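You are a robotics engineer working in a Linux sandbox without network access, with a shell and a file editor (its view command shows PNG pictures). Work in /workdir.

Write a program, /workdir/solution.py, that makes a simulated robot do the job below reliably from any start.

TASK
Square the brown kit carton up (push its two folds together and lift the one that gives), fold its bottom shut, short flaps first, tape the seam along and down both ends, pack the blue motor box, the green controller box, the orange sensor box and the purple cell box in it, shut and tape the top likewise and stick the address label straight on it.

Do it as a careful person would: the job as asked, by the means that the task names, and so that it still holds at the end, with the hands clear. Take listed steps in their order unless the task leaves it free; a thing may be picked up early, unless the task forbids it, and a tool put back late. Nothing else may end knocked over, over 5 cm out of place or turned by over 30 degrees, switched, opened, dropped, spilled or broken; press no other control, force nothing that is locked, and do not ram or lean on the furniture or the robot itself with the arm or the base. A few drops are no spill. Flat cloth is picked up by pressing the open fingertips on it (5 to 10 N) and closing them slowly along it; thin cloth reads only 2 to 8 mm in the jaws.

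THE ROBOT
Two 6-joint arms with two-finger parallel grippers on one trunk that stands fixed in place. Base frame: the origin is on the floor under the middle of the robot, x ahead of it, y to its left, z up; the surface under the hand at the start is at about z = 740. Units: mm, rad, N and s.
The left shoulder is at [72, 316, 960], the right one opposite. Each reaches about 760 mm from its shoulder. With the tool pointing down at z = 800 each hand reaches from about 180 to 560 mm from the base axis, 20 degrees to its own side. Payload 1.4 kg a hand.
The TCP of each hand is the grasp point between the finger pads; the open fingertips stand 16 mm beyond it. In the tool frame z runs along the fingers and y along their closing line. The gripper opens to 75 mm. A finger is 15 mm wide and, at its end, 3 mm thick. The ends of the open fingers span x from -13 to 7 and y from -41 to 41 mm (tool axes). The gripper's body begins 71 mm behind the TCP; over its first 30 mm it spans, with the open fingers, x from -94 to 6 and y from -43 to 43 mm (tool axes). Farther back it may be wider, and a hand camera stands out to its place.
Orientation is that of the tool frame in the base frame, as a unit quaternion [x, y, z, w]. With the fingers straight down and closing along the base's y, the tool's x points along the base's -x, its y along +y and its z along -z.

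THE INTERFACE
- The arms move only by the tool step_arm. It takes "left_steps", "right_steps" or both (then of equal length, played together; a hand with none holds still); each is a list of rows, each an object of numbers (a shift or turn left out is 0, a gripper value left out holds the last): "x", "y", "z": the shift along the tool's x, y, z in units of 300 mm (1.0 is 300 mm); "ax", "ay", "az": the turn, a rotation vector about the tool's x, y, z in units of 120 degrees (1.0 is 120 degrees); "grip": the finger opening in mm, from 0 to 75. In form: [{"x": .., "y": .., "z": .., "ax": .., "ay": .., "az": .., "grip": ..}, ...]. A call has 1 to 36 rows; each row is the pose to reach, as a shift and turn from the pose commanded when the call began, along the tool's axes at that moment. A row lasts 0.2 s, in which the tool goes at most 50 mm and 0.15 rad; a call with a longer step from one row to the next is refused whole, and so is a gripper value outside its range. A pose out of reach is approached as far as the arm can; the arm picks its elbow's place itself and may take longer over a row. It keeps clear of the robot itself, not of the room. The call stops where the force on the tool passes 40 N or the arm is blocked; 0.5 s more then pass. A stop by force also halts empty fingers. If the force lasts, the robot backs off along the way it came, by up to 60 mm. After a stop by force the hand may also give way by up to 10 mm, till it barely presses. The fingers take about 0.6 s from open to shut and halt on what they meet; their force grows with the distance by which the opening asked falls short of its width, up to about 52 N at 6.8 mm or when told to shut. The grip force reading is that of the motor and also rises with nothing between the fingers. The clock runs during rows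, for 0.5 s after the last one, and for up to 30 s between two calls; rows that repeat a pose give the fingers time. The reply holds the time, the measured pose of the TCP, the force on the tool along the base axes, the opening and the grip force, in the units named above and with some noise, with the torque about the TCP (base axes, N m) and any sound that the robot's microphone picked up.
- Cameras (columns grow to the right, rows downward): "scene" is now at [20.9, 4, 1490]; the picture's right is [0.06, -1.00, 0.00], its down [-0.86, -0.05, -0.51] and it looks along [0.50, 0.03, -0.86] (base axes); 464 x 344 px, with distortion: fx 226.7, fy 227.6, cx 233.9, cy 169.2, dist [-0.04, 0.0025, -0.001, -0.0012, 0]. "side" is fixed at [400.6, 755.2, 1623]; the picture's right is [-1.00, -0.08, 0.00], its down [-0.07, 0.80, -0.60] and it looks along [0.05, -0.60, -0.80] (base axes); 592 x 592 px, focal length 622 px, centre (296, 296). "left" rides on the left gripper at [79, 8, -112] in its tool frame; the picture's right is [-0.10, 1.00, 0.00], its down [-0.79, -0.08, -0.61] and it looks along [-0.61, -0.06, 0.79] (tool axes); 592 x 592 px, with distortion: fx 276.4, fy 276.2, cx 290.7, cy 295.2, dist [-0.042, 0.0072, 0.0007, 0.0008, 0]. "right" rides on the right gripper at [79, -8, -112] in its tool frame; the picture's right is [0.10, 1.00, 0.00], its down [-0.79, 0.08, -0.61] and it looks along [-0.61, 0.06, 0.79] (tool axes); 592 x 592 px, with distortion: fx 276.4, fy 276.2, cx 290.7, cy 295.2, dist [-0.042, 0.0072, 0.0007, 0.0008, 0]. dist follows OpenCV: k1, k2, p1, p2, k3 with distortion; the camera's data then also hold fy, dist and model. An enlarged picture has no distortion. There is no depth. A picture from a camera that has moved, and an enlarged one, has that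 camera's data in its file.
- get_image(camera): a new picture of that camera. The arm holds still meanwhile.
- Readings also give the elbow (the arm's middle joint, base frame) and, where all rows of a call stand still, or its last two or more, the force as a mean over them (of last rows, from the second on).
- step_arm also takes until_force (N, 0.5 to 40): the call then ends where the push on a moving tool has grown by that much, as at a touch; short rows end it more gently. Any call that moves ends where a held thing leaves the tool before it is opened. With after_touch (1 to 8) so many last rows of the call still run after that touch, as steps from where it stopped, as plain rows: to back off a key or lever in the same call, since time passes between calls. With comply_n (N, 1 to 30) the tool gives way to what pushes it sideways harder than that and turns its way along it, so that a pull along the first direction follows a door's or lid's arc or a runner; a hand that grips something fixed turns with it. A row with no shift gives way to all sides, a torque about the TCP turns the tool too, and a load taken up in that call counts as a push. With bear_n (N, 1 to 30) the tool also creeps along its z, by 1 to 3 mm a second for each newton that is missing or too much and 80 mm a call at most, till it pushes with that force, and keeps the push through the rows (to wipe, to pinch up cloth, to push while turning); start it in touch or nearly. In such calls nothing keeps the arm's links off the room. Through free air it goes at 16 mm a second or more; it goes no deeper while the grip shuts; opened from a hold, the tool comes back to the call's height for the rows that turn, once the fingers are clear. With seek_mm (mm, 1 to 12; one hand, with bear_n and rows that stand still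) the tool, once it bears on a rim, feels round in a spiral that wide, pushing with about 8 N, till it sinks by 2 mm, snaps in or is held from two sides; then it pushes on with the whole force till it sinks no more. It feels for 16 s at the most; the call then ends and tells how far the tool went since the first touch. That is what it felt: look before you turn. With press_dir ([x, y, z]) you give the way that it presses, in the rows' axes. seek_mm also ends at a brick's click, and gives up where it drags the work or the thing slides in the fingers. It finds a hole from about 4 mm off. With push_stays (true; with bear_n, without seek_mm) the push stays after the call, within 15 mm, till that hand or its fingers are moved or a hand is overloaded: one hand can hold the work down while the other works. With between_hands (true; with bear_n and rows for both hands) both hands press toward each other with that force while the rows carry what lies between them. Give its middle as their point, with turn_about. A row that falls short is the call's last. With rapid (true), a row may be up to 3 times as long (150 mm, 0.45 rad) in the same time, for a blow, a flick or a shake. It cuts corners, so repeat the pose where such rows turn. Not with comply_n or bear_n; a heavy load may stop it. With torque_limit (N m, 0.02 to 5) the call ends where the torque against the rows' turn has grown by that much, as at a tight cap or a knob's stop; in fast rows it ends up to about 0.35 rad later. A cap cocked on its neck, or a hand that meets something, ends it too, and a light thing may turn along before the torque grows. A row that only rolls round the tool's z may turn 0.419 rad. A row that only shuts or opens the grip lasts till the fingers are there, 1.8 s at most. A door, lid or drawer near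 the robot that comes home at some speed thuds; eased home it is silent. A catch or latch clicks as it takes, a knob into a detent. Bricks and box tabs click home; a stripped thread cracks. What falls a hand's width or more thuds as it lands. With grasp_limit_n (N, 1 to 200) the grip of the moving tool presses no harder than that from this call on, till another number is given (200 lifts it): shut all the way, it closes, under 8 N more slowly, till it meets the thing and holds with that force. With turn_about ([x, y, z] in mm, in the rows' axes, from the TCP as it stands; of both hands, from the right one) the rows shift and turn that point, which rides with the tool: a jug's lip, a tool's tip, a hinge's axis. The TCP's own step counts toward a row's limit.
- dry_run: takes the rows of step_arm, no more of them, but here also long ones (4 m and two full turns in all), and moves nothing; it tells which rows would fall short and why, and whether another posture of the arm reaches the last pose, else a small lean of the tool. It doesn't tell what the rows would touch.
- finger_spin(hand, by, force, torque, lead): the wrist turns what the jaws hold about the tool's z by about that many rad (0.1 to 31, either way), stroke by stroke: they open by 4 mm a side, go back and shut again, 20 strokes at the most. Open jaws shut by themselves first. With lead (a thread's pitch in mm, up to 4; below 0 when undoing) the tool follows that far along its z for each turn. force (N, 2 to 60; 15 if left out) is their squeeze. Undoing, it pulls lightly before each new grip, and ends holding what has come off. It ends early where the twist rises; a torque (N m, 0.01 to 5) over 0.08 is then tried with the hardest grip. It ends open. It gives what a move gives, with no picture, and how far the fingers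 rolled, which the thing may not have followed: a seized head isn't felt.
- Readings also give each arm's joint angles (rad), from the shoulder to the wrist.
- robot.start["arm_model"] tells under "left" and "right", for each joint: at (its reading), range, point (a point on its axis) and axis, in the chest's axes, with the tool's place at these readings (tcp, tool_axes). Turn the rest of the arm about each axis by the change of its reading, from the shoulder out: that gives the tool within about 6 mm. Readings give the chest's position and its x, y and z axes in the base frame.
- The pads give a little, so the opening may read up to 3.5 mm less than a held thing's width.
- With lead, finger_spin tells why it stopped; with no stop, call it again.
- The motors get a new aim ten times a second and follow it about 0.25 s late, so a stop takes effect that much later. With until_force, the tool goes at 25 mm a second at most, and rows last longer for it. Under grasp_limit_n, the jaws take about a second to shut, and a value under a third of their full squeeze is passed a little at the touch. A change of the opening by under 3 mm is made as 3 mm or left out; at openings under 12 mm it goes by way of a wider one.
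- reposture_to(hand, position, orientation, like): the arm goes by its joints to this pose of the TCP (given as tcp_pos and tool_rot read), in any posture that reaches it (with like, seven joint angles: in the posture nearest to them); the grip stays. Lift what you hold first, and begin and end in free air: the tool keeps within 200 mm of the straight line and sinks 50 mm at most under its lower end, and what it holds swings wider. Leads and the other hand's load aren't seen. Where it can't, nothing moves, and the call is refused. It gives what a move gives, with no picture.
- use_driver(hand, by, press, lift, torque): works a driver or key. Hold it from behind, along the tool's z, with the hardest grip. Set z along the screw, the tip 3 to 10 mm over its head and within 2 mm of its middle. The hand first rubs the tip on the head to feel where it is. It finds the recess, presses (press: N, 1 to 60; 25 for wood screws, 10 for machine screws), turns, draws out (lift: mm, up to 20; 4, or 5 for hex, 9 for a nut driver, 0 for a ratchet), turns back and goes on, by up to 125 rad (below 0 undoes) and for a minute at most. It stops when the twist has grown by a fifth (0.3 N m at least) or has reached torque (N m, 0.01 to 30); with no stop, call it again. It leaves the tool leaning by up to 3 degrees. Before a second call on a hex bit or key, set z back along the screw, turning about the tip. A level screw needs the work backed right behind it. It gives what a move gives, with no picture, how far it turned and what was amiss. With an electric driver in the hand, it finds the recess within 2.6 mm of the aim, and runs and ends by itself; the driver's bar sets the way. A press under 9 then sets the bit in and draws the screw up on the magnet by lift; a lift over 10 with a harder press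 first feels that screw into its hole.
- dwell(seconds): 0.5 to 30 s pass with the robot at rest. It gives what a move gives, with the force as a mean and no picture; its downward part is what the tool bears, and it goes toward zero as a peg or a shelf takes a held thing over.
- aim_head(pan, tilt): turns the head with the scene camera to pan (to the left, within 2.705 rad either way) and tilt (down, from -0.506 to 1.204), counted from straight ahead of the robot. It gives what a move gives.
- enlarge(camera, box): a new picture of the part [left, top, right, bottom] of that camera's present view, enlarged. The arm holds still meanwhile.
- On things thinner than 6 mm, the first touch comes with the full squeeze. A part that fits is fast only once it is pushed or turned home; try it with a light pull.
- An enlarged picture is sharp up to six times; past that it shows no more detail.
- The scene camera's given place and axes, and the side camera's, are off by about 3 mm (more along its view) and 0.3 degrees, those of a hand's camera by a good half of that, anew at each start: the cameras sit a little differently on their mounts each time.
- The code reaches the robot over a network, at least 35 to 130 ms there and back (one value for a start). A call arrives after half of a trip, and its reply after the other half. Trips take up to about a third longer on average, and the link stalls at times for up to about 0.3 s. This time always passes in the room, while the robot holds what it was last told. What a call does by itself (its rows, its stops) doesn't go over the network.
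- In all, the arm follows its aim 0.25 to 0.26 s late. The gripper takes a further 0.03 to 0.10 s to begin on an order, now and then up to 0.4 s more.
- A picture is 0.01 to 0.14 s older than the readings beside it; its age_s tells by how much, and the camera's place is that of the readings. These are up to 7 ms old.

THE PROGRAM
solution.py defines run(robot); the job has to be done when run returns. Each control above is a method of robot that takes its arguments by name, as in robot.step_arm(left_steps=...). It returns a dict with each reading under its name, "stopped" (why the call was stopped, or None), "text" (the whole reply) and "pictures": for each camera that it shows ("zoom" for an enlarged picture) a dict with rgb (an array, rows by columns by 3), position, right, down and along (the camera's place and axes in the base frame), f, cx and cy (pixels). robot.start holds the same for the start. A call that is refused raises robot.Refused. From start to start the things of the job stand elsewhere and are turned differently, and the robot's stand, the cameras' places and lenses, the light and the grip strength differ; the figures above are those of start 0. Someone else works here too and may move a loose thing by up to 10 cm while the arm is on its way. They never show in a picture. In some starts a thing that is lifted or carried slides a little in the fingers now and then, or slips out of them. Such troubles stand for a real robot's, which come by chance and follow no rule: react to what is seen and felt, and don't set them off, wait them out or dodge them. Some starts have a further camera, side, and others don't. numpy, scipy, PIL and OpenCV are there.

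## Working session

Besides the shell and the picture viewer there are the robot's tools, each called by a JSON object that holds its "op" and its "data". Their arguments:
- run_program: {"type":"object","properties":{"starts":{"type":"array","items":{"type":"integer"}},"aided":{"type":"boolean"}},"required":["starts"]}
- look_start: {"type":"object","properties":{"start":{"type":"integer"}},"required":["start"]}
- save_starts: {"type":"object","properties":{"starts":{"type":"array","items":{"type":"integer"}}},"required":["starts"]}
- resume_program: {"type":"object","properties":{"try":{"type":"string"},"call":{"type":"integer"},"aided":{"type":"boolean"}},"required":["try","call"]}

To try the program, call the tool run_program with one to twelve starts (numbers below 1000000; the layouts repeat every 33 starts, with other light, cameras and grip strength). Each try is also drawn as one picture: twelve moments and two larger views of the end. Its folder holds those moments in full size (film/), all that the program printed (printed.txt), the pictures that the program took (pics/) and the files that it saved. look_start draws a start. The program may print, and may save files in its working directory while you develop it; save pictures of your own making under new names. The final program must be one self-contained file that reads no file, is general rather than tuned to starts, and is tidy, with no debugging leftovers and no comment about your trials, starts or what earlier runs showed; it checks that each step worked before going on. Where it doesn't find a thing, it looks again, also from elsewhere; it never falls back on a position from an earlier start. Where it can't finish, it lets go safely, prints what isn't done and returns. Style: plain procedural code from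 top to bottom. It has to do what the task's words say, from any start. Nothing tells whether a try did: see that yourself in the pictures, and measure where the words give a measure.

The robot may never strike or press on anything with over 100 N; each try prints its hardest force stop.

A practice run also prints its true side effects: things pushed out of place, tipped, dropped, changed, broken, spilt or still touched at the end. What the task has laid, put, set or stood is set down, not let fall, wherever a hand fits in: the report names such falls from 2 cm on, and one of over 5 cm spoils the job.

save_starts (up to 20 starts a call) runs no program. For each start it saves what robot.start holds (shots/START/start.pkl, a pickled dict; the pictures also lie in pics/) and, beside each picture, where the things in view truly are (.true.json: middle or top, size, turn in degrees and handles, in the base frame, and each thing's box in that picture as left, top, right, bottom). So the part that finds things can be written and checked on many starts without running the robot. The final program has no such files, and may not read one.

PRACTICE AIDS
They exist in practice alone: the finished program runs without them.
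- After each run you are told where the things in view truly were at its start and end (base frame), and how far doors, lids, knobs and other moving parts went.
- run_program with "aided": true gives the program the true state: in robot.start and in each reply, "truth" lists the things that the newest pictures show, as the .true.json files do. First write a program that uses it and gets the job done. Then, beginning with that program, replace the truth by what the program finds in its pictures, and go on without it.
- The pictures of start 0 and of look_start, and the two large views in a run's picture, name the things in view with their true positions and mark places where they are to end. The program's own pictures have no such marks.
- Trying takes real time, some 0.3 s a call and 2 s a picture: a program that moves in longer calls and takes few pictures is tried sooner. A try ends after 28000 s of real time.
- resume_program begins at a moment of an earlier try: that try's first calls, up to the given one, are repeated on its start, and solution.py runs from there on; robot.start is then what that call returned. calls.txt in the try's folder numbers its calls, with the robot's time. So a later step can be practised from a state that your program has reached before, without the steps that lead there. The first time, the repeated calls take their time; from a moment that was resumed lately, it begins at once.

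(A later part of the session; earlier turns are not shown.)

View /workdir/v/a.png

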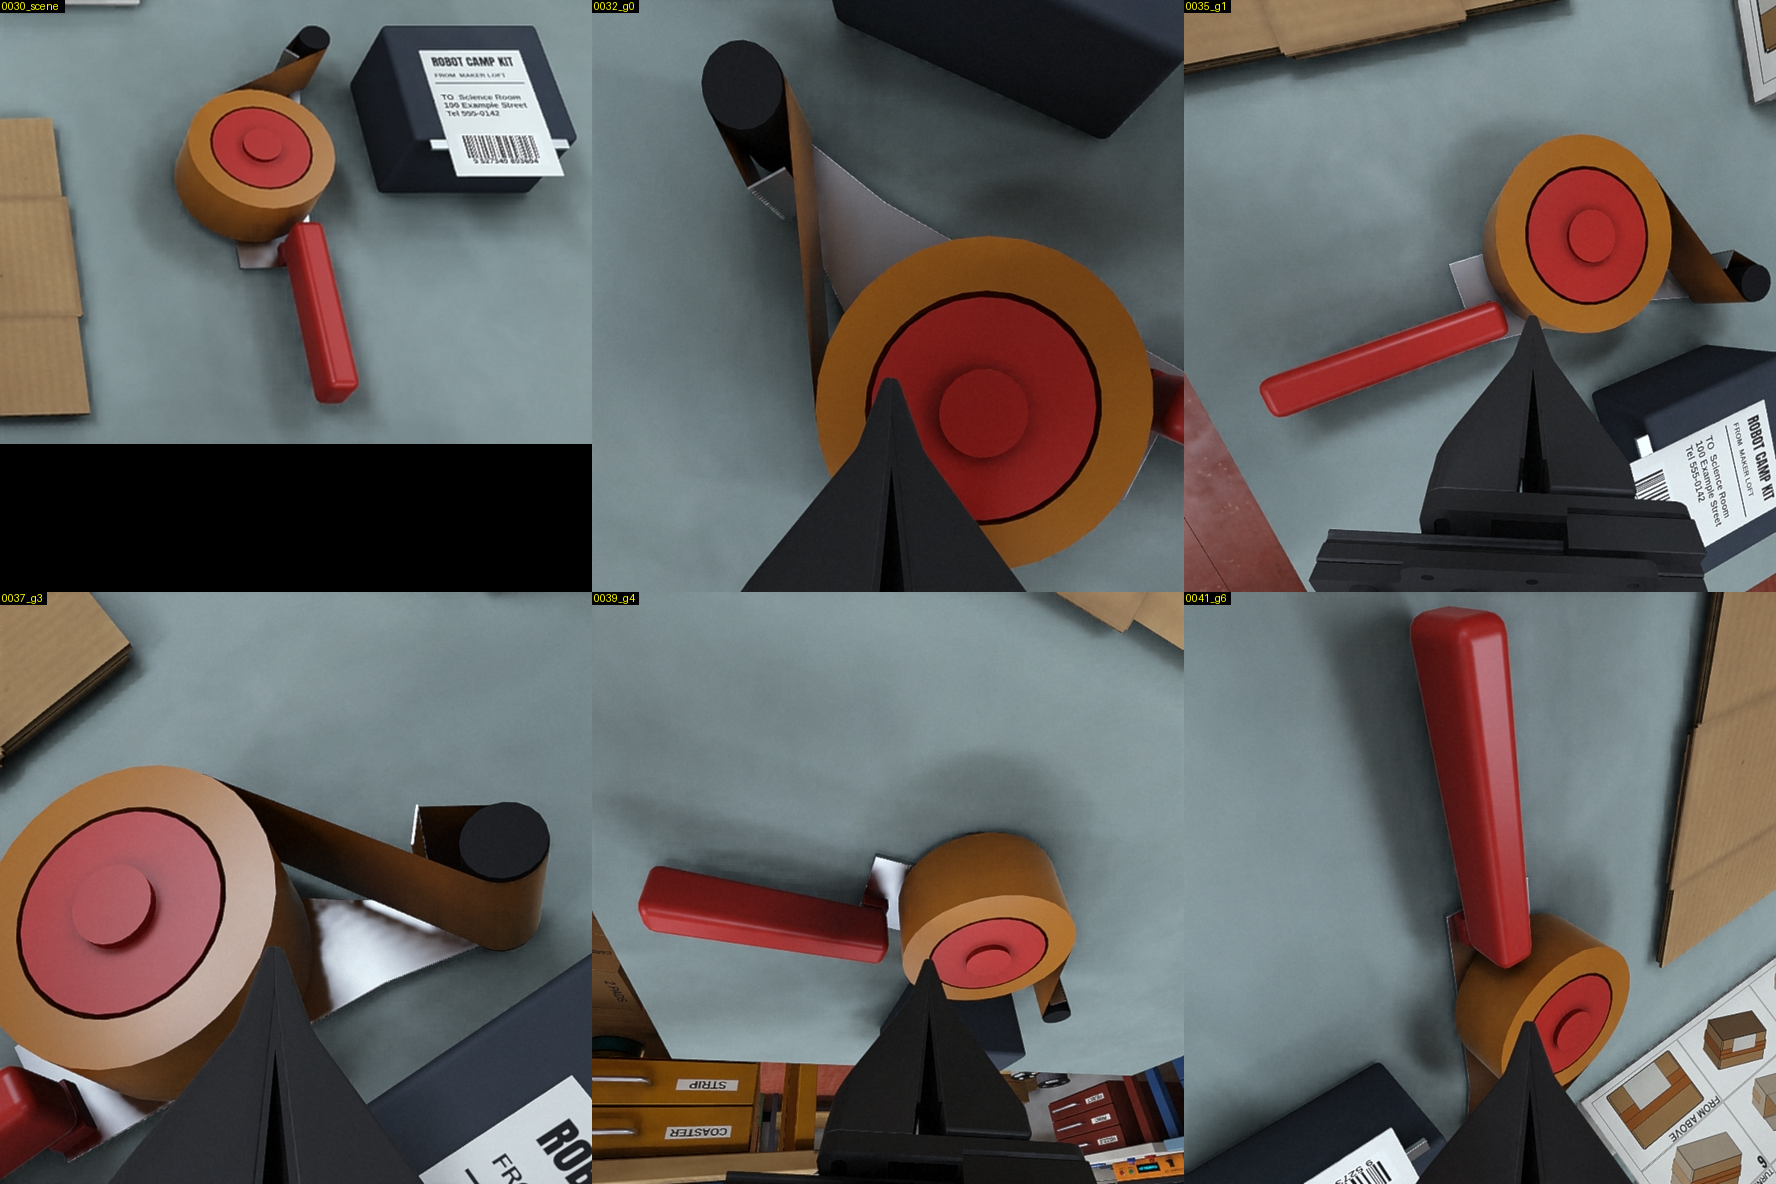

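```bash
cd /workdir && ls && cat src/ORDER && cat src/base.py
```

```text
a1.py
a10.py
a11.py
a2.py
a3.py
a4.py
a5.py
a6.py
a7.py
a8.py
a9.py
exp
lib.py
mk.py
pics
runs
sheet.py
shots
solution.py
src
start0
tab.py
tm.py
v
base.py see.py cal.py
import itertools
import math
import numpy as np
import cv2
from scipy.spatial.transform import Rotation

HANDS = ("left", "right")
SIDE = {"left": 1.0, "right": -1.0}
TABLE = 740.0
X, Y, Z = np.eye(3)
S = {}


class Trouble(Exception):
    """A step that cannot be finished."""


# ---------------------------------------------------------------- geometry

def vec(*a):
    return np.array(a, float)


def unit(v):
    v = np.asarray(v, float)
    return v / np.linalg.norm(v)


def spin(w):
    """The rotation by a rotation vector in rad."""
    return cv2.Rodrigues(np.asarray(w, float))[0]


def rot(axis, deg):
    return spin(unit(axis) * math.radians(deg))


def rotvec(R):
    return Rotation.from_matrix(R).as_rotvec()


def pose(p, R=np.eye(3)):
    T = np.eye(4)
    T[:3, :3] = R
    T[:3, 3] = p
    return T


def inv(T):
    return pose(-T[:3, :3].T @ T[:3, 3], T[:3, :3].T)


def at(T, p):
    return np.asarray(p, float) @ T[:3, :3].T + T[:3, 3]


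def nudge(x):
    """A small change of pose from three shifts in mm and three turns in degrees."""
    return pose(x[:3], spin(np.radians(x[3:6])))


def shifted(T, d):
    return pose(T[:3, 3] + np.asarray(d, float), T[:3, :3])


def turned(T, point, axis, deg):
    R = rot(axis, deg)
    return pose(point + R @ (T[:3, 3] - point), R @ T[:3, :3])


def tool_axes(z, x):
    """Tool orientation with the fingers along z and the hand camera toward x."""
    z = unit(z)
    y = unit(np.cross(z, x))
    return np.column_stack([np.cross(y, z), y, z])


def blend(A, B, t):
    w = rotvec(A[:3, :3].T @ B[:3, :3])
    return pose(A[:3, 3] + t * (B[:3, 3] - A[:3, 3]), A[:3, :3] @ spin(w * t))


def gap(A, B):
    return np.linalg.norm(A[:3, 3] - B[:3, 3]), np.linalg.norm(rotvec(A[:3, :3].T @ B[:3, :3]))


# ---------------------------------------------------------------- kinematics

LOW = vec(-2.583, -1.536, 0.035, -1.536, 0.035, -2.059)
HIGH = vec(3.019, 2.059, 3.054, 1.536, 3.107, 2.059)
WRIST = vec(-44.0, 0.0, -166.3)
UPPER, FORE, FORE_BEND, NECK = 264.0, math.hypot(60, 245), math.atan2(60, 245), 74.0
TIP = vec(-3.0, 0.0, 16.0)
STIFF = vec(80, 80, 80, 10, 11, 10)
FLEX = np.radians([0.06, 0.06, 0.06, 0.5, 0.5, 0.5])


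def chain(hand, q):
    """Points and axes of the six joints, and the tool pose, for joint angles q."""
    s = SIDE[hand]
    points = np.array([[60, 0, 919], [80, 0, 960], [80, 0, 1224], [20, 0, 1469], [20, 0, 1543], [20, 0, 1543.0]])
    points[:, 1] = 300 * s
    axes = np.array([-s * Z, Y, Y, Y, -s * X, Y])
    T = pose([64, 133.7 * s, 1543], np.column_stack([X, s * Z, -s * Y]))
    for i in range(5, -1, -1):
        R = spin(axes[i] * q[i])
        points[i + 1:] = (points[i + 1:] - points[i]) @ R.T + points[i]
        axes[i + 1:] = axes[i + 1:] @ R.T
        T = pose(R @ (T[:3, 3] - points[i]) + points[i], R @ T[:3, :3])
    return points, axes, T


def joints_for(hand, T):
    """Joint angles for a tool pose and their least distance from a limit in rad (below 0: out of reach)."""
    s = SIDE[hand]
    w = at(T, WRIST) - vec(60, 300 * s, 960)
    swing = math.atan2(w[1], w[0])
    c, n = math.cos(swing), math.sin(swing)
    R = np.array([[c, n, 0], [-n, c, 0], [0, 0, 1]]) @ T[:3, :3]
    z = R[:, 2]
    q5 = math.acos(max(-1, min(1, -s * z[1])))
    pitch = math.atan2(z[0], z[2])
    if pitch < -1.0:
        pitch += 2 * math.pi
    out = math.hypot(w[0], w[1]) - 20 - NECK * math.sin(pitch)
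    up = w[2] - NECK * math.cos(pitch)
    d = math.hypot(out, up)
    bend = math.acos(max(-1, min(1, (d * d - UPPER ** 2 - FORE ** 2) / (2 * UPPER * FORE))))
    q2 = math.atan2(out, up) - math.atan2(FORE * math.sin(bend), UPPER + FORE * math.cos(bend))
    q3 = bend + FORE_BEND
    ref = vec(math.cos(pitch), 0, -math.sin(pitch))
    q6 = math.atan2(-s * np.cross(ref, R[:, 0]) @ z, ref @ R[:, 0])
    q = vec(-s * swing, q2, q3, pitch - q2 - q3, q5, q6)
    margin = min((q - LOW).min(), (HIGH - q).min(), (UPPER + FORE - d) / 150)
    return q, margin


def weight_torque(hand, q):
    """What the arm's own weight does to each joint, in N m."""
    points, axes, T = chain(hand, q)
    centres = np.vstack([points[1], (points[1:4] + points[2:5]) / 2, points[4], at(T, [-27, 0, -101])])
    weights = vec(0, 13.7, 9.8, 4.4, 3.9, 7.2)
    total = np.cumsum(weights[::-1])[::-1]
    levers = np.cumsum((centres * weights[:, None])[::-1], 0)[::-1] - total[:, None] * points
    return (axes[:, 1] * levers[:, 0] - axes[:, 0] * levers[:, 1]) / 1000


def true_pose(hand, q, error=None):
    """Where the tool truly is at motor angles q; error holds the joints' zero errors and the arm's base error."""
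    error = S["error"][hand] if error is None else error
    base = pose([60, 300 * SIDE[hand], 920])
    T = chain(hand, q + np.radians(error[:6]) + FLEX * weight_torque(hand, q))[2]
    return base @ nudge(error[6:12]) @ inv(base) @ T


def motor_joints(hand, T):
    """Motor angles that put the tool truly at T, and their least distance from a limit."""
    error = S["error"][hand]
    base = pose([60, 300 * SIDE[hand], 920])
    q, margin = joints_for(hand, base @ inv(nudge(error[6:12])) @ inv(base) @ T)
    q = q - np.radians(error[:6]) - FLEX * weight_torque(hand, q)
    straight = 1 - math.cos(max(0.0, q[2] - FORE_BEND) / 2)
    return q, min(margin, (q - LOW).min(), (HIGH - q).min(), straight * 3.4)


def reach_margin(hand, poses):
    return min(motor_joints(hand, T)[1] for T in poses)


def joint_path(hand, A, B):
    """Poses from A to B along which the joints turn evenly."""
    a, b = motor_joints(hand, A)[0], motor_joints(hand, B)[0]
    n = max(1, math.ceil(np.abs(b - a).max() / 0.3))
    return [true_pose(hand, a + (b - a) * i / n) for i in range(1, n)] + [B]


def tip_pose(point, R, tip=TIP):
    return pose(np.asarray(point, float) - R @ tip, R)


def pressing(hand, T, push, point=TIP):
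    """The pose to command so that the soft arm rests at T while it exerts push (N) at a point of the tool."""
    q = motor_joints(hand, T)[0]
    points, axes, _ = chain(hand, q)
    torque = (axes * np.cross(at(T, point) - points, np.asarray(push, float))).sum(1) / 1000
    return true_pose(hand, q + torque * (1 / STIFF + FLEX))


# ---------------------------------------------------------------- moving

def begin(robot):
    S["robot"] = robot
    S["reply"] = robot.start
    S["error"] = {h: np.zeros(12) for h in HANDS}
    S["sent"] = {h: read_pose(h) for h in HANDS}
    S["aim"] = {h: where(h) for h in HANDS}


def read_pose(hand):
    r = S["reply"]
    return pose(r[hand + "_tcp_pos"], Rotation.from_quat(r[hand + "_tool_rot"]).as_matrix())


def under_load(hand, q):
    """Motor angles q with the give of the links under what the hand is pressing on."""
    return q - FLEX * STIFF * (joints_for(hand, S["sent"][hand])[0] - q)


def where(hand):
    return true_pose(hand, under_load(hand, joints_for(hand, read_pose(hand))[0]))


def force(hand):
    return np.array(S["reply"][hand + "_wrist_force"], float)


def width(hand):
    return S["reply"][hand + "_width"]


def call(name, **args):
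    r = getattr(S["robot"], name)(**args)
    if "left_tcp_pos" in r:
        S["reply"] = r
    return r


def row_for(start, T, grip):
    D = inv(start) @ T
    row = dict(zip(("x", "y", "z"), map(float, D[:3, 3] / 300)))
    row.update(zip(("ax", "ay", "az"), map(float, rotvec(D[:3, :3]) / math.radians(120))))
    if grip is not None:
        row["grip"] = float(grip)
    return row


def move(paths, speed=200.0, turn=0.68, grips=None, hold=0, **options):
    """Takes the hands through their lists of poses together; tells why it stopped early, or None."""
    paths = {h: ([p] if isinstance(p, np.ndarray) and p.ndim == 2 else list(p)) for h, p in paths.items()}
    grips = grips or {}
    for h in grips:
        paths.setdefault(h, [S["aim"][h]])
    last = {h: S["aim"][h] for h in paths}
    aims = []
    for k in range(max(len(p) for p in paths.values())):
        goal = {h: p[min(k, len(p) - 1)] for h, p in paths.items()}
        gaps = [gap(last[h], goal[h]) for h in paths]
        n = max(1, math.ceil(max(max(d / speed, a / turn) for d, a in gaps) / 0.2 - 1e-6))
        aims += [{h: blend(last[h], goal[h], (i + 1) / n) for h in paths} for i in range(n)]
        last = goal
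    aims += [last] * hold
    if speed > 225 or turn > 0.7:
        options["rapid"] = True
    rows = []
    for aim in aims:
        solved = {h: motor_joints(h, T) for h, T in aim.items()}
        for h, (q, margin) in solved.items():
            if margin < 0:
                raise Trouble(f"the {h} hand can't reach {aim[h][:3, 3].round()} with joints {np.degrees(q).round()}")
        rows.append({h: chain(h, q)[2] for h, (q, margin) in solved.items()})
    first = 0
    while first < len(rows):
        end = first + 1
        while end < min(len(rows), first + 36) and all(gap(S["sent"][h], T)[1] < 2.0 for h, T in rows[end].items()):
            end += 1
        steps = {h + "_steps": [row_for(S["sent"][h], row[h], grips.get(h)) for row in rows[first:end]] for h in paths}
        reply = call("step_arm", **steps, **options)
        if reply["stopped"] or "as far as the arm can" in reply["text"]:
            for h in paths:
                S["sent"][h] = read_pose(h)
                S["aim"][h] = where(h)
            return reply["stopped"] or "out of reach"
        S["sent"].update(rows[end - 1])
        S["aim"].update(aims[end - 1])
        first = end
    return None


def travel(goals, **options):
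    """A quick move through free air, by the joints."""
    return move({h: joint_path(h, S["aim"][h], T) for h, T in goals.items()}, speed=350, turn=1.2, **options)


def settle(goals, within=1.5, tries=2):
    """Makes up for the joints' friction till the fingertips are at their goals."""
    for _ in range(tries):
        off = {h: at(T, TIP) - at(where(h), TIP) for h, T in goals.items()}
        paths = {h: shifted(S["aim"][h], d * min(1.0, 8 / np.linalg.norm(d))) for h, d in off.items() if np.linalg.norm(d) > within}
        if not paths:
            return
        move(paths)
```

```bash
cd /workdir && cat src/see.py src/cal.py
```

```text
# ---------------------------------------------------------------- cameras

def camera_pose(pic):
    R = np.column_stack([pic["right"], pic["down"], pic["along"]])
    return pose(pic["position"], Rotation.from_matrix(R).as_matrix())


def picture(camera, points=None):
    """A new picture with its camera's true pose under "C"; with points, an enlargement round them."""
    if points is None:
        pic = dict(call("get_image", camera=camera)["pictures"][camera])
    else:
        whole = S["lens"][camera]
        C = where(camera) @ S["mount"][camera] if camera in HANDS else whole["C"]
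        px = project(whole, C, points)
        h, w = whole["rgb"].shape[:2]
        middle, half = (px.min(0) + px.max(0)) / 2, min(0.5, max(1 / 12, (np.ptp(px, axis=0) / (w, h)).max() / 2)) * vec(w, h)
        middle = np.clip(middle, half, (w, h) - half)
        box = [int(round(v)) for v in (*(middle - half), *(middle + half))]
        pic = dict(call("enlarge", camera=camera, box=box)["pictures"]["zoom"])
    if camera in HANDS:
        pic["q"] = under_load(camera, joints_for(camera, camera_pose(pic) @ inv(S["given mount"][camera]))[0])
        pic["C"] = true_pose(camera, pic["q"]) @ S["mount"][camera]
    else:
        pic["C"] = camera_pose(pic) @ S["mount"][camera]
    if points is None:
        S["lens"][camera] = pic
    return pic


def project(pic, C, points):
    """Pixels of base-frame points in a picture taken from camera pose C."""
    p = (np.asarray(points, float) - C[:3, 3]) @ C[:3, :3]
    depth = np.maximum(p[..., 2], 1.0)
    a, b = np.clip(p[..., 0] / depth, -2, 2), np.clip(p[..., 1] / depth, -2, 2)
    k1, k2, p1, p2, k3 = pic.get("dist", np.zeros(5))
    r = a * a + b * b
    a, b = a * k + 2 * p1 * a * b + p2 * (r + 2 * a * a), b * k + p1 * (r + 2 * b * b) + 2 * p2 * a * b
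    return np.stack([pic["cx"] - 0.5 + pic["f"] * a, pic["cy"] - 0.5 + pic.get("fy", pic["f"]) * b], -1)


def rays(pic, C, pixels):
    K = np.array([[pic["f"], 0, pic["cx"] - 0.5], [0, pic.get("fy", pic["f"]), pic["cy"] - 0.5], [0, 0, 1]])
    p = cv2.undistortPoints(np.asarray(pixels, float).reshape(-1, 1, 2), K, np.asarray(pic.get("dist", np.zeros(5)), float))[:, 0]
    return np.column_stack([p, np.ones(len(p))]) @ C[:3, :3].T


def on_plane(pic, C, pixels, height):
    d = rays(pic, C, pixels)
    return C[:3, 3] + d * ((height - C[2, 3]) / np.minimum(d[:, 2], -1e-3))[:, None]


def plan_view(pic, image, height, area, step=2.0):
    """An image of a picture laid out on a level plane: rows go along x, columns along y."""
    x, y = np.meshgrid(np.arange(area[0], area[1], step), np.arange(area[2], area[3], step), indexing="ij")
    px = project(pic, pic["C"], np.stack([x, y, np.full_like(x, height)], -1)).astype(np.float32)
    return cv2.remap(np.asarray(image, np.float32), px[..., 0], px[..., 1], cv2.INTER_LINEAR)


def find_rectangle(pic, likeness, height, size, yaws, area, step=2.0, rim=8.0):
    """The best place and turn for a level rectangle that is alike inside and unlike round it, and its score."""
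    view = plan_view(pic, likeness, height, area, step)
    n = int((np.hypot(*size) / 2 + 2 * rim) / step)
    x, y = np.meshgrid(np.arange(-n, n + 1) * step, np.arange(-n, n + 1) * step, indexing="ij")
    best = None, -1.0
    for yaw in yaws:
        c, s = math.cos(math.radians(yaw)), math.sin(math.radians(yaw))
        out = np.maximum(np.abs(c * x + s * y) - size[0] / 2, np.abs(c * y - s * x) - size[1] / 2)
        inside, ring = np.clip(0.5 - out / step, 0, 1), np.clip(0.5 - (out - rim) / step, 0, 1)
        ring = ring - inside
        score = cv2.filter2D(view, -1, inside / inside.sum() - 0.5 * ring / ring.sum(), borderType=cv2.BORDER_CONSTANT)
        i, j = np.unravel_index(score.argmax(), score.shape)
        if score[i, j] > best[1]:
            best = pose([area[0] + i * step, area[2] + j * step, height], rot(Z, yaw)), float(score[i, j])
    return best


# ---------------------------------------------------------------- fitting models to pictures

CORNERS = np.array([[a, b, c] for a in (-1, 1) for b in (-1, 1) for c in (-1, 1)], float)


def brownness(pic):
    if "brown" not in pic:
        rgb = cv2.GaussianBlur(np.asarray(pic["rgb"], np.float32), (0, 0), 0.7)
        pic["light"] = rgb.sum(2)
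        pic["brown"] = (rgb[..., 1] - rgb[..., 2]) / (pic["light"] + 40)
    return pic["brown"]


def sample(image, pixels):
    p = np.asarray(pixels, np.float32)
    return cv2.remap(image, p[..., 0], p[..., 1], cv2.INTER_LINEAR, borderMode=cv2.BORDER_REPLICATE)


def outline(pic, C, blocks, spacing=6.0):
    """Points on the outline of some blocks (pose, half size): block, place in it, pixel, outward normal."""
    h, w = pic["rgb"].shape[:2]
    mask = np.zeros((2 * h, 2 * w), np.uint8)
    which, local, ahead, middle = [], [], [], []
    for k, (T, half) in enumerate(blocks):
        corners = CORNERS * half
        if ((at(T, corners) - C[:3, 3]) @ C[:3, 2]).min() < 30:
            continue
        px = project(pic, C, at(T, corners))
        hull = cv2.convexHull(px.astype(np.float32), returnPoints=False)[:, 0]
        rim = []
        for a, b in zip(hull, np.roll(hull, -1)):
            n = int(min(200, np.linalg.norm(px[a] - px[b]) / spacing))
            rim.append(corners[a] + np.linspace(0, 1, 6)[:, None] * (corners[b] - corners[a]))
            if n:
                p = corners[a] + ((np.arange(n) + 0.5) / n)[:, None] * (corners[b] - corners[a])
                which += [k] * n
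                local.append(p)
                ahead.append(at(T, p + unit(corners[b] - corners[a])))
                middle += [px.mean(0)] * n
        cv2.fillPoly(mask, [np.int32((project(pic, C, at(T, np.vstack(rim))) * 2 + 0.5) * 8)], 1, shift=3)
    if not which:
        return np.zeros(0, int), np.zeros((0, 3)), np.zeros((0, 2)), np.zeros((0, 2))
    which, local = np.array(which), np.vstack(local)
    px = project(pic, C, place(blocks, which, local))
    along = project(pic, C, np.vstack(ahead)) - px
    normal = along[:, ::-1] * (1, -1) / (np.linalg.norm(along, axis=1, keepdims=True) + 1e-9)
    normal *= np.sign(((px - np.array(middle)) * normal).sum(1, keepdims=True))
    keep = (px > 3).all(1) & (px < (w - 4, h - 4)).all(1)
    for d in (1.2, 4, 8):
        probe = np.clip(np.int32((px + d * normal) * 2 + 1), 0, (2 * w - 1, 2 * h - 1))
        keep &= mask[probe[:, 1], probe[:, 0]] == 0
    return which[keep], local[keep], px[keep], normal[keep]


def place(blocks, which, local):
    T = np.array([b[0] for b in blocks])[which]
    return np.einsum("nij,nj->ni", T[:, :3, :3], local) + T[:, :3, 3]


def brown_edges(pic, px, normal, reach):
    """How far along each normal the brown card ends, and whether that edge was seen."""
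    steps = np.arange(-reach - 5, reach + 5.01, 0.5)
    line = px[:, None] + steps[None, :, None] * normal[:, None]
    brown, light = sample(brownness(pic), line), sample(pic["light"], line)
    drop = brown[:, 7:-13] - brown[:, 13:-7]
    drop = np.where((light[:, 20:] > 0.5 * light[:, :-20]) & (brown[:, :-20] - brown[:, 20:] > 0.04), drop, 0)
    s = steps[10:-10]
    best = (drop * np.exp(-0.5 * (s / reach) ** 2)).argmax(1)
    near = np.abs(s[None] - s[best][:, None]) <= 1.5
    weight = np.where(near, np.maximum(drop - 0.6 * drop[np.arange(len(px)), best][:, None], 0), 0) + 1e-9 * near
    return (weight * s).sum(1) / weight.sum(1), drop[np.arange(len(px)), best] > 0.025


def fit(pics, build, x, sigma, reaches, guess=None, edges=brown_edges):
    """Fits numbers x, each good to about sigma, so that the blocks that build(x) gives with the camera poses
    lie on the edges in the pictures. Gives x, and for each picture how many outline points agree of how many."""
    start, x, sigma = np.array(x, float), np.array(x if guess is None else guess, float), np.array(sigma, float)
    for reach in reaches:
        cameras, blocks = build(x)
        found = []
        for pic, C in zip(pics, cameras):
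            which, local, px, normal = outline(pic, C, blocks)
            shift, seen = edges(pic, px, normal, reach) if len(px) else (np.zeros(0), np.zeros(0, bool))
            found.append((which[seen], local[seen], (px + shift[:, None] * normal)[seen], normal[seen], len(px)))

        def misses(x):
            cameras, blocks = build(x)
            return np.concatenate([((project(pic, C, place(blocks, f[0], f[1])) - f[2]) * f[3]).sum(1)
                                   for pic, C, f in zip(pics, cameras, found)])

        r = misses(x)
        J = np.column_stack([(misses(x + d) - r) / 0.01 for d in np.diag(sigma) * 0.01])
        step = np.zeros(len(x))
        for scale in (reach / 2, reach / 3, reach / 4, reach / 5):
            weight = 0.3 / max(1.0, reach / 6) ** 2 / (1 + ((r + J @ step) / max(scale, 0.6)) ** 2)
            step = -np.linalg.solve(J.T @ (J * weight[:, None]) + np.eye(len(x)), J.T @ (weight * r) + (x - start) / sigma)
        x = x + step * sigma
    parts = np.split(np.abs(misses(x)), np.cumsum([len(f[0]) for f in found])[:-1])
    return x, [(int((p < 1.5).sum()), f[4]) for p, f in zip(parts, found)]


# ---------------------------------------------------------------- the carton

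CARD, LONG, SHORT, HIGH_WALL = 3.5, 220.0, 150.0, 101.0
WALLS = ("front", "right", "back", "left")


def panels(T, angle, flaps=None):
    """The carton's twelve panels. T lies under the middle of its front wall, x along it, z into the carton;
    angle is that between the walls; flaps holds the angle by which each (wall, end) is folded in."""
    hinge = T @ pose([-LONG / 2, 0, CARD])
    blocks = {}
    for wall, length, turn in zip(WALLS, (LONG, SHORT) * 2, (angle, 180 - angle) * 2):
        middle = hinge @ pose([length / 2, 0, -CARD / 2])
        blocks[wall] = middle, vec(length / 2, HIGH_WALL / 2, CARD / 2)
        inset, reach = (0.0, 77.0) if length == LONG else (CARD, 69.0)
        for end in (-1, 1):
            crease = middle @ pose([0, end * (HIGH_WALL / 2 - inset), 0], rot(X, end * (flaps or {}).get((wall, end), 0.0)))
            blocks[wall, end] = crease @ pose([0, end * (inset + reach / 2), 0]), vec(length / 2 - 3, reach / 2, CARD / 2)
        hinge = hinge @ pose([length, 0, 0], rot(Y, -turn))
    return blocks


# ---------------------------------------------------------------- learning where the hands truly are

PARK = {h: pose([230, 440 * SIDE[h], 960], tool_axes(-Z, -X)) for h in HANDS}


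def on_table(x):
    return pose([x[0], x[1], TABLE], rot(Z, x[2]))


def table_numbers(T):
    return vec(T[0, 3], T[1, 3], math.degrees(math.atan2(T[1, 0], T[0, 0])))


def find_flat_carton():
    """The pose of the flat carton, and the picture that shows it."""
    for pan, tilt in ((0.0, 1.04), (0.2, 0.95), (-0.2, 1.15)):
        call("aim_head", pan=pan, tilt=tilt)
        pic = picture("scene")
        brown = np.clip((brownness(pic) - 0.04) / 0.04, 0, 1)
        T, score = find_rectangle(pic, brown, TABLE + 9, (370, 250), range(-135, -44, 3), (150, 800, -450, 450), 4.0, 12.0)
        if score < 0.6:
            continue
        pic = picture("scene", at(T, CORNERS * (215, 160, 0)))
        x, agree = fit([pic], lambda x: ([pic["C"]], list(panels(on_table(x), 2).values())),
                       table_numbers(T @ pose([-75, 0, 0])), (15, 15, 4), (14, 8, 5, 3))
        if agree[0][0] > 0.3 * agree[0][1]:
            return on_table(x), pic
    raise Trouble("I can't find the flat carton")


def viewpoints(hand, target, count):
    """Poses in widely different postures from which the hand's camera sees a point."""
    s, choices = SIDE[hand], []
    for x, y, z, roll in itertools.product((220, 300, 380, 460), (150, 230, 310), (960, 1030), range(0, 360, 20)):
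        eye = vec(x, s * y, z)
        R = tool_axes(target - eye, rot(Z, roll) @ X) @ rot(Y, 25)
        T = pose(eye - R @ vec(79, 0, -112), R)
        q, margin = motor_joints(hand, T)
        body = at(T, [[0, 41, 16], [0, -41, 16], [100, 0, -112], [-94, 0, -90], WRIST])
        clear = body[:, 2].min() > 845 and (s * body[:, 1]).min() > 35 and 185 < body[:, 0].min() and body[:, 0].max() < 570
        if margin > 0.15 and q[1] > 0.1 and q[2] < 2.3 and clear and np.linalg.norm(target - eye) < 450:
            choices.append((q * (1, 1, 1, 1, 1.5, 0.6), T))
    if len(choices) < count:
        raise Trouble("the carton is out of the hands' sight")
    chosen = [min(choices, key=lambda c: c[0][5])]
    while len(chosen) < count:
        chosen.append(max(choices, key=lambda c: min(np.linalg.norm(c[0] - d[0]) for d in chosen)))
    return [T for _, T in sorted(chosen, key=lambda c: c[0][5])]


def fingertip_pixel(light, guess):
    u, v = np.int32(np.round(guess))
    big = cv2.resize(light[v - 16:v + 24, u - 16:u + 16], None, fx=4, fy=4, interpolation=cv2.INTER_CUBIC)
    dark, bright = np.percentile(big[-24:], 15), np.median(big[:40])
    parts = cv2.connectedComponents(np.uint8(big < (dark + bright) / 2))[1]
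    rows, columns = np.nonzero(parts == np.bincount(parts[-1], parts[-1] > 0).argmax())
    if bright < 1.5 * dark + 20 or rows.min() < 4:
        return guess
    return vec(u - 16.4 + columns[rows < rows.min() + 6].mean() / 4, v - 16.5 + rows.min() / 4)


def camera_mount(hand, pics):
    """Where the camera sits on the hand, from where it sees the open fingertips."""
    M, tips = S["given mount"][hand], np.array([[6.2, -39.15, 16], [6.2, 39.15, 16]])
    light = np.sort([np.asarray(p["rgb"], np.float32).sum(2) for p in pics], 0)[-2]
    guess = project(pics[0], M, tips)
    seen = np.array([fingertip_pixel(light, g) for g in guess])
    J = np.column_stack([(project(pics[0], shifted(M, d), tips) - guess).ravel() for d in np.eye(3)])
    return shifted(M, np.linalg.solve(J.T @ J + np.eye(3) * 0.05, J.T @ (seen - guess).ravel()))


def solve_errors(carton, scene, pics):
    """Fits the arms' errors, the head camera's error and the carton's place to the pictures of the carton."""
    mounts = {h: camera_mount(h, pics[h]) for h in HANDS}
    arm = [1.0, 1.5, 1.5, 3.5, 2.5, 3.5, 10, 10, 7, 0.4, 0.4, 0.05] + [0.7] * 3 + [0.17] * 3

    def mount(hand, x):
        return pose(TIP) @ nudge(x[12:18]) @ pose(-TIP) @ mounts[hand]

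    def cameras(hand, x):
        return [true_pose(hand, p["q"], x[:12]) @ mount(hand, x) for p in pics[hand]]

    flat = list(panels(carton, 2).values())
    first = [fit(pics[h], lambda x: (cameras(h, x), flat), np.zeros(18), arm, (40, 30, 20, 12, 8))[0] for h in HANDS]
    x, agree = fit([scene] + pics["left"] + pics["right"],
                   lambda x: ([scene["C"] @ nudge(x[3:9])] + cameras("left", x[9:27]) + cameras("right", x[27:]),
                              list(panels(on_table(x), 2).values())),
                   np.r_[table_numbers(carton), np.zeros(42)], [8, 8, 2, 3, 3, 6, 0.3, 0.3, 0.3] + arm * 2, (6, 4, 3, 3),
                   np.r_[table_numbers(carton), np.zeros(6), first[0], first[1]])
    good = np.array([a > 0.3 * n for a, n in agree[1:]])
    if min(part.mean() for part in np.split(good, 2)) < 0.7:
        return None
    S["mount"]["scene"] = S["mount"]["scene"] @ nudge(x[3:9])
    S["lens"]["scene"]["C"] = camera_pose(S["lens"]["scene"]) @ S["mount"]["scene"]
    for h, part in zip(HANDS, (x[9:27], x[27:])):
        S["error"][h], S["mount"][h] = part[:12], mount(h, part)
        S["aim"][h] = true_pose(h, joints_for(h, S["sent"][h])[0])
    return on_table(x)


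def calibrate():
    """Looks at the flat carton with every camera; gives the carton's pose."""
    start = S["robot"].start["pictures"]
    S["given mount"] = {h: inv(read_pose(h)) @ camera_pose(start[h]) for h in HANDS}
    S["mount"] = dict(S["given mount"], scene=np.eye(4))
    S["lens"] = {h: start[h] for h in HANDS}
    for _ in range(3):
        travel(PARK, grips={h: 75 for h in HANDS})
        carton, scene = find_flat_carton()
        views = {h: viewpoints(h, at(carton, [75, 0, 0]), 5) for h in HANDS}
        pics = {h: [] for h in HANDS}
        for k in range(5):
            travel({h: views[h][k] for h in HANDS}, hold=2)
            for h in HANDS:
                pics[h].append(picture(h))
        note("calibration", (carton, scene, pics))
        carton = solve_errors(carton, scene, pics)
        if carton is not None:
            return carton
    raise Trouble("the hands' cameras don't agree on where the carton is")
```

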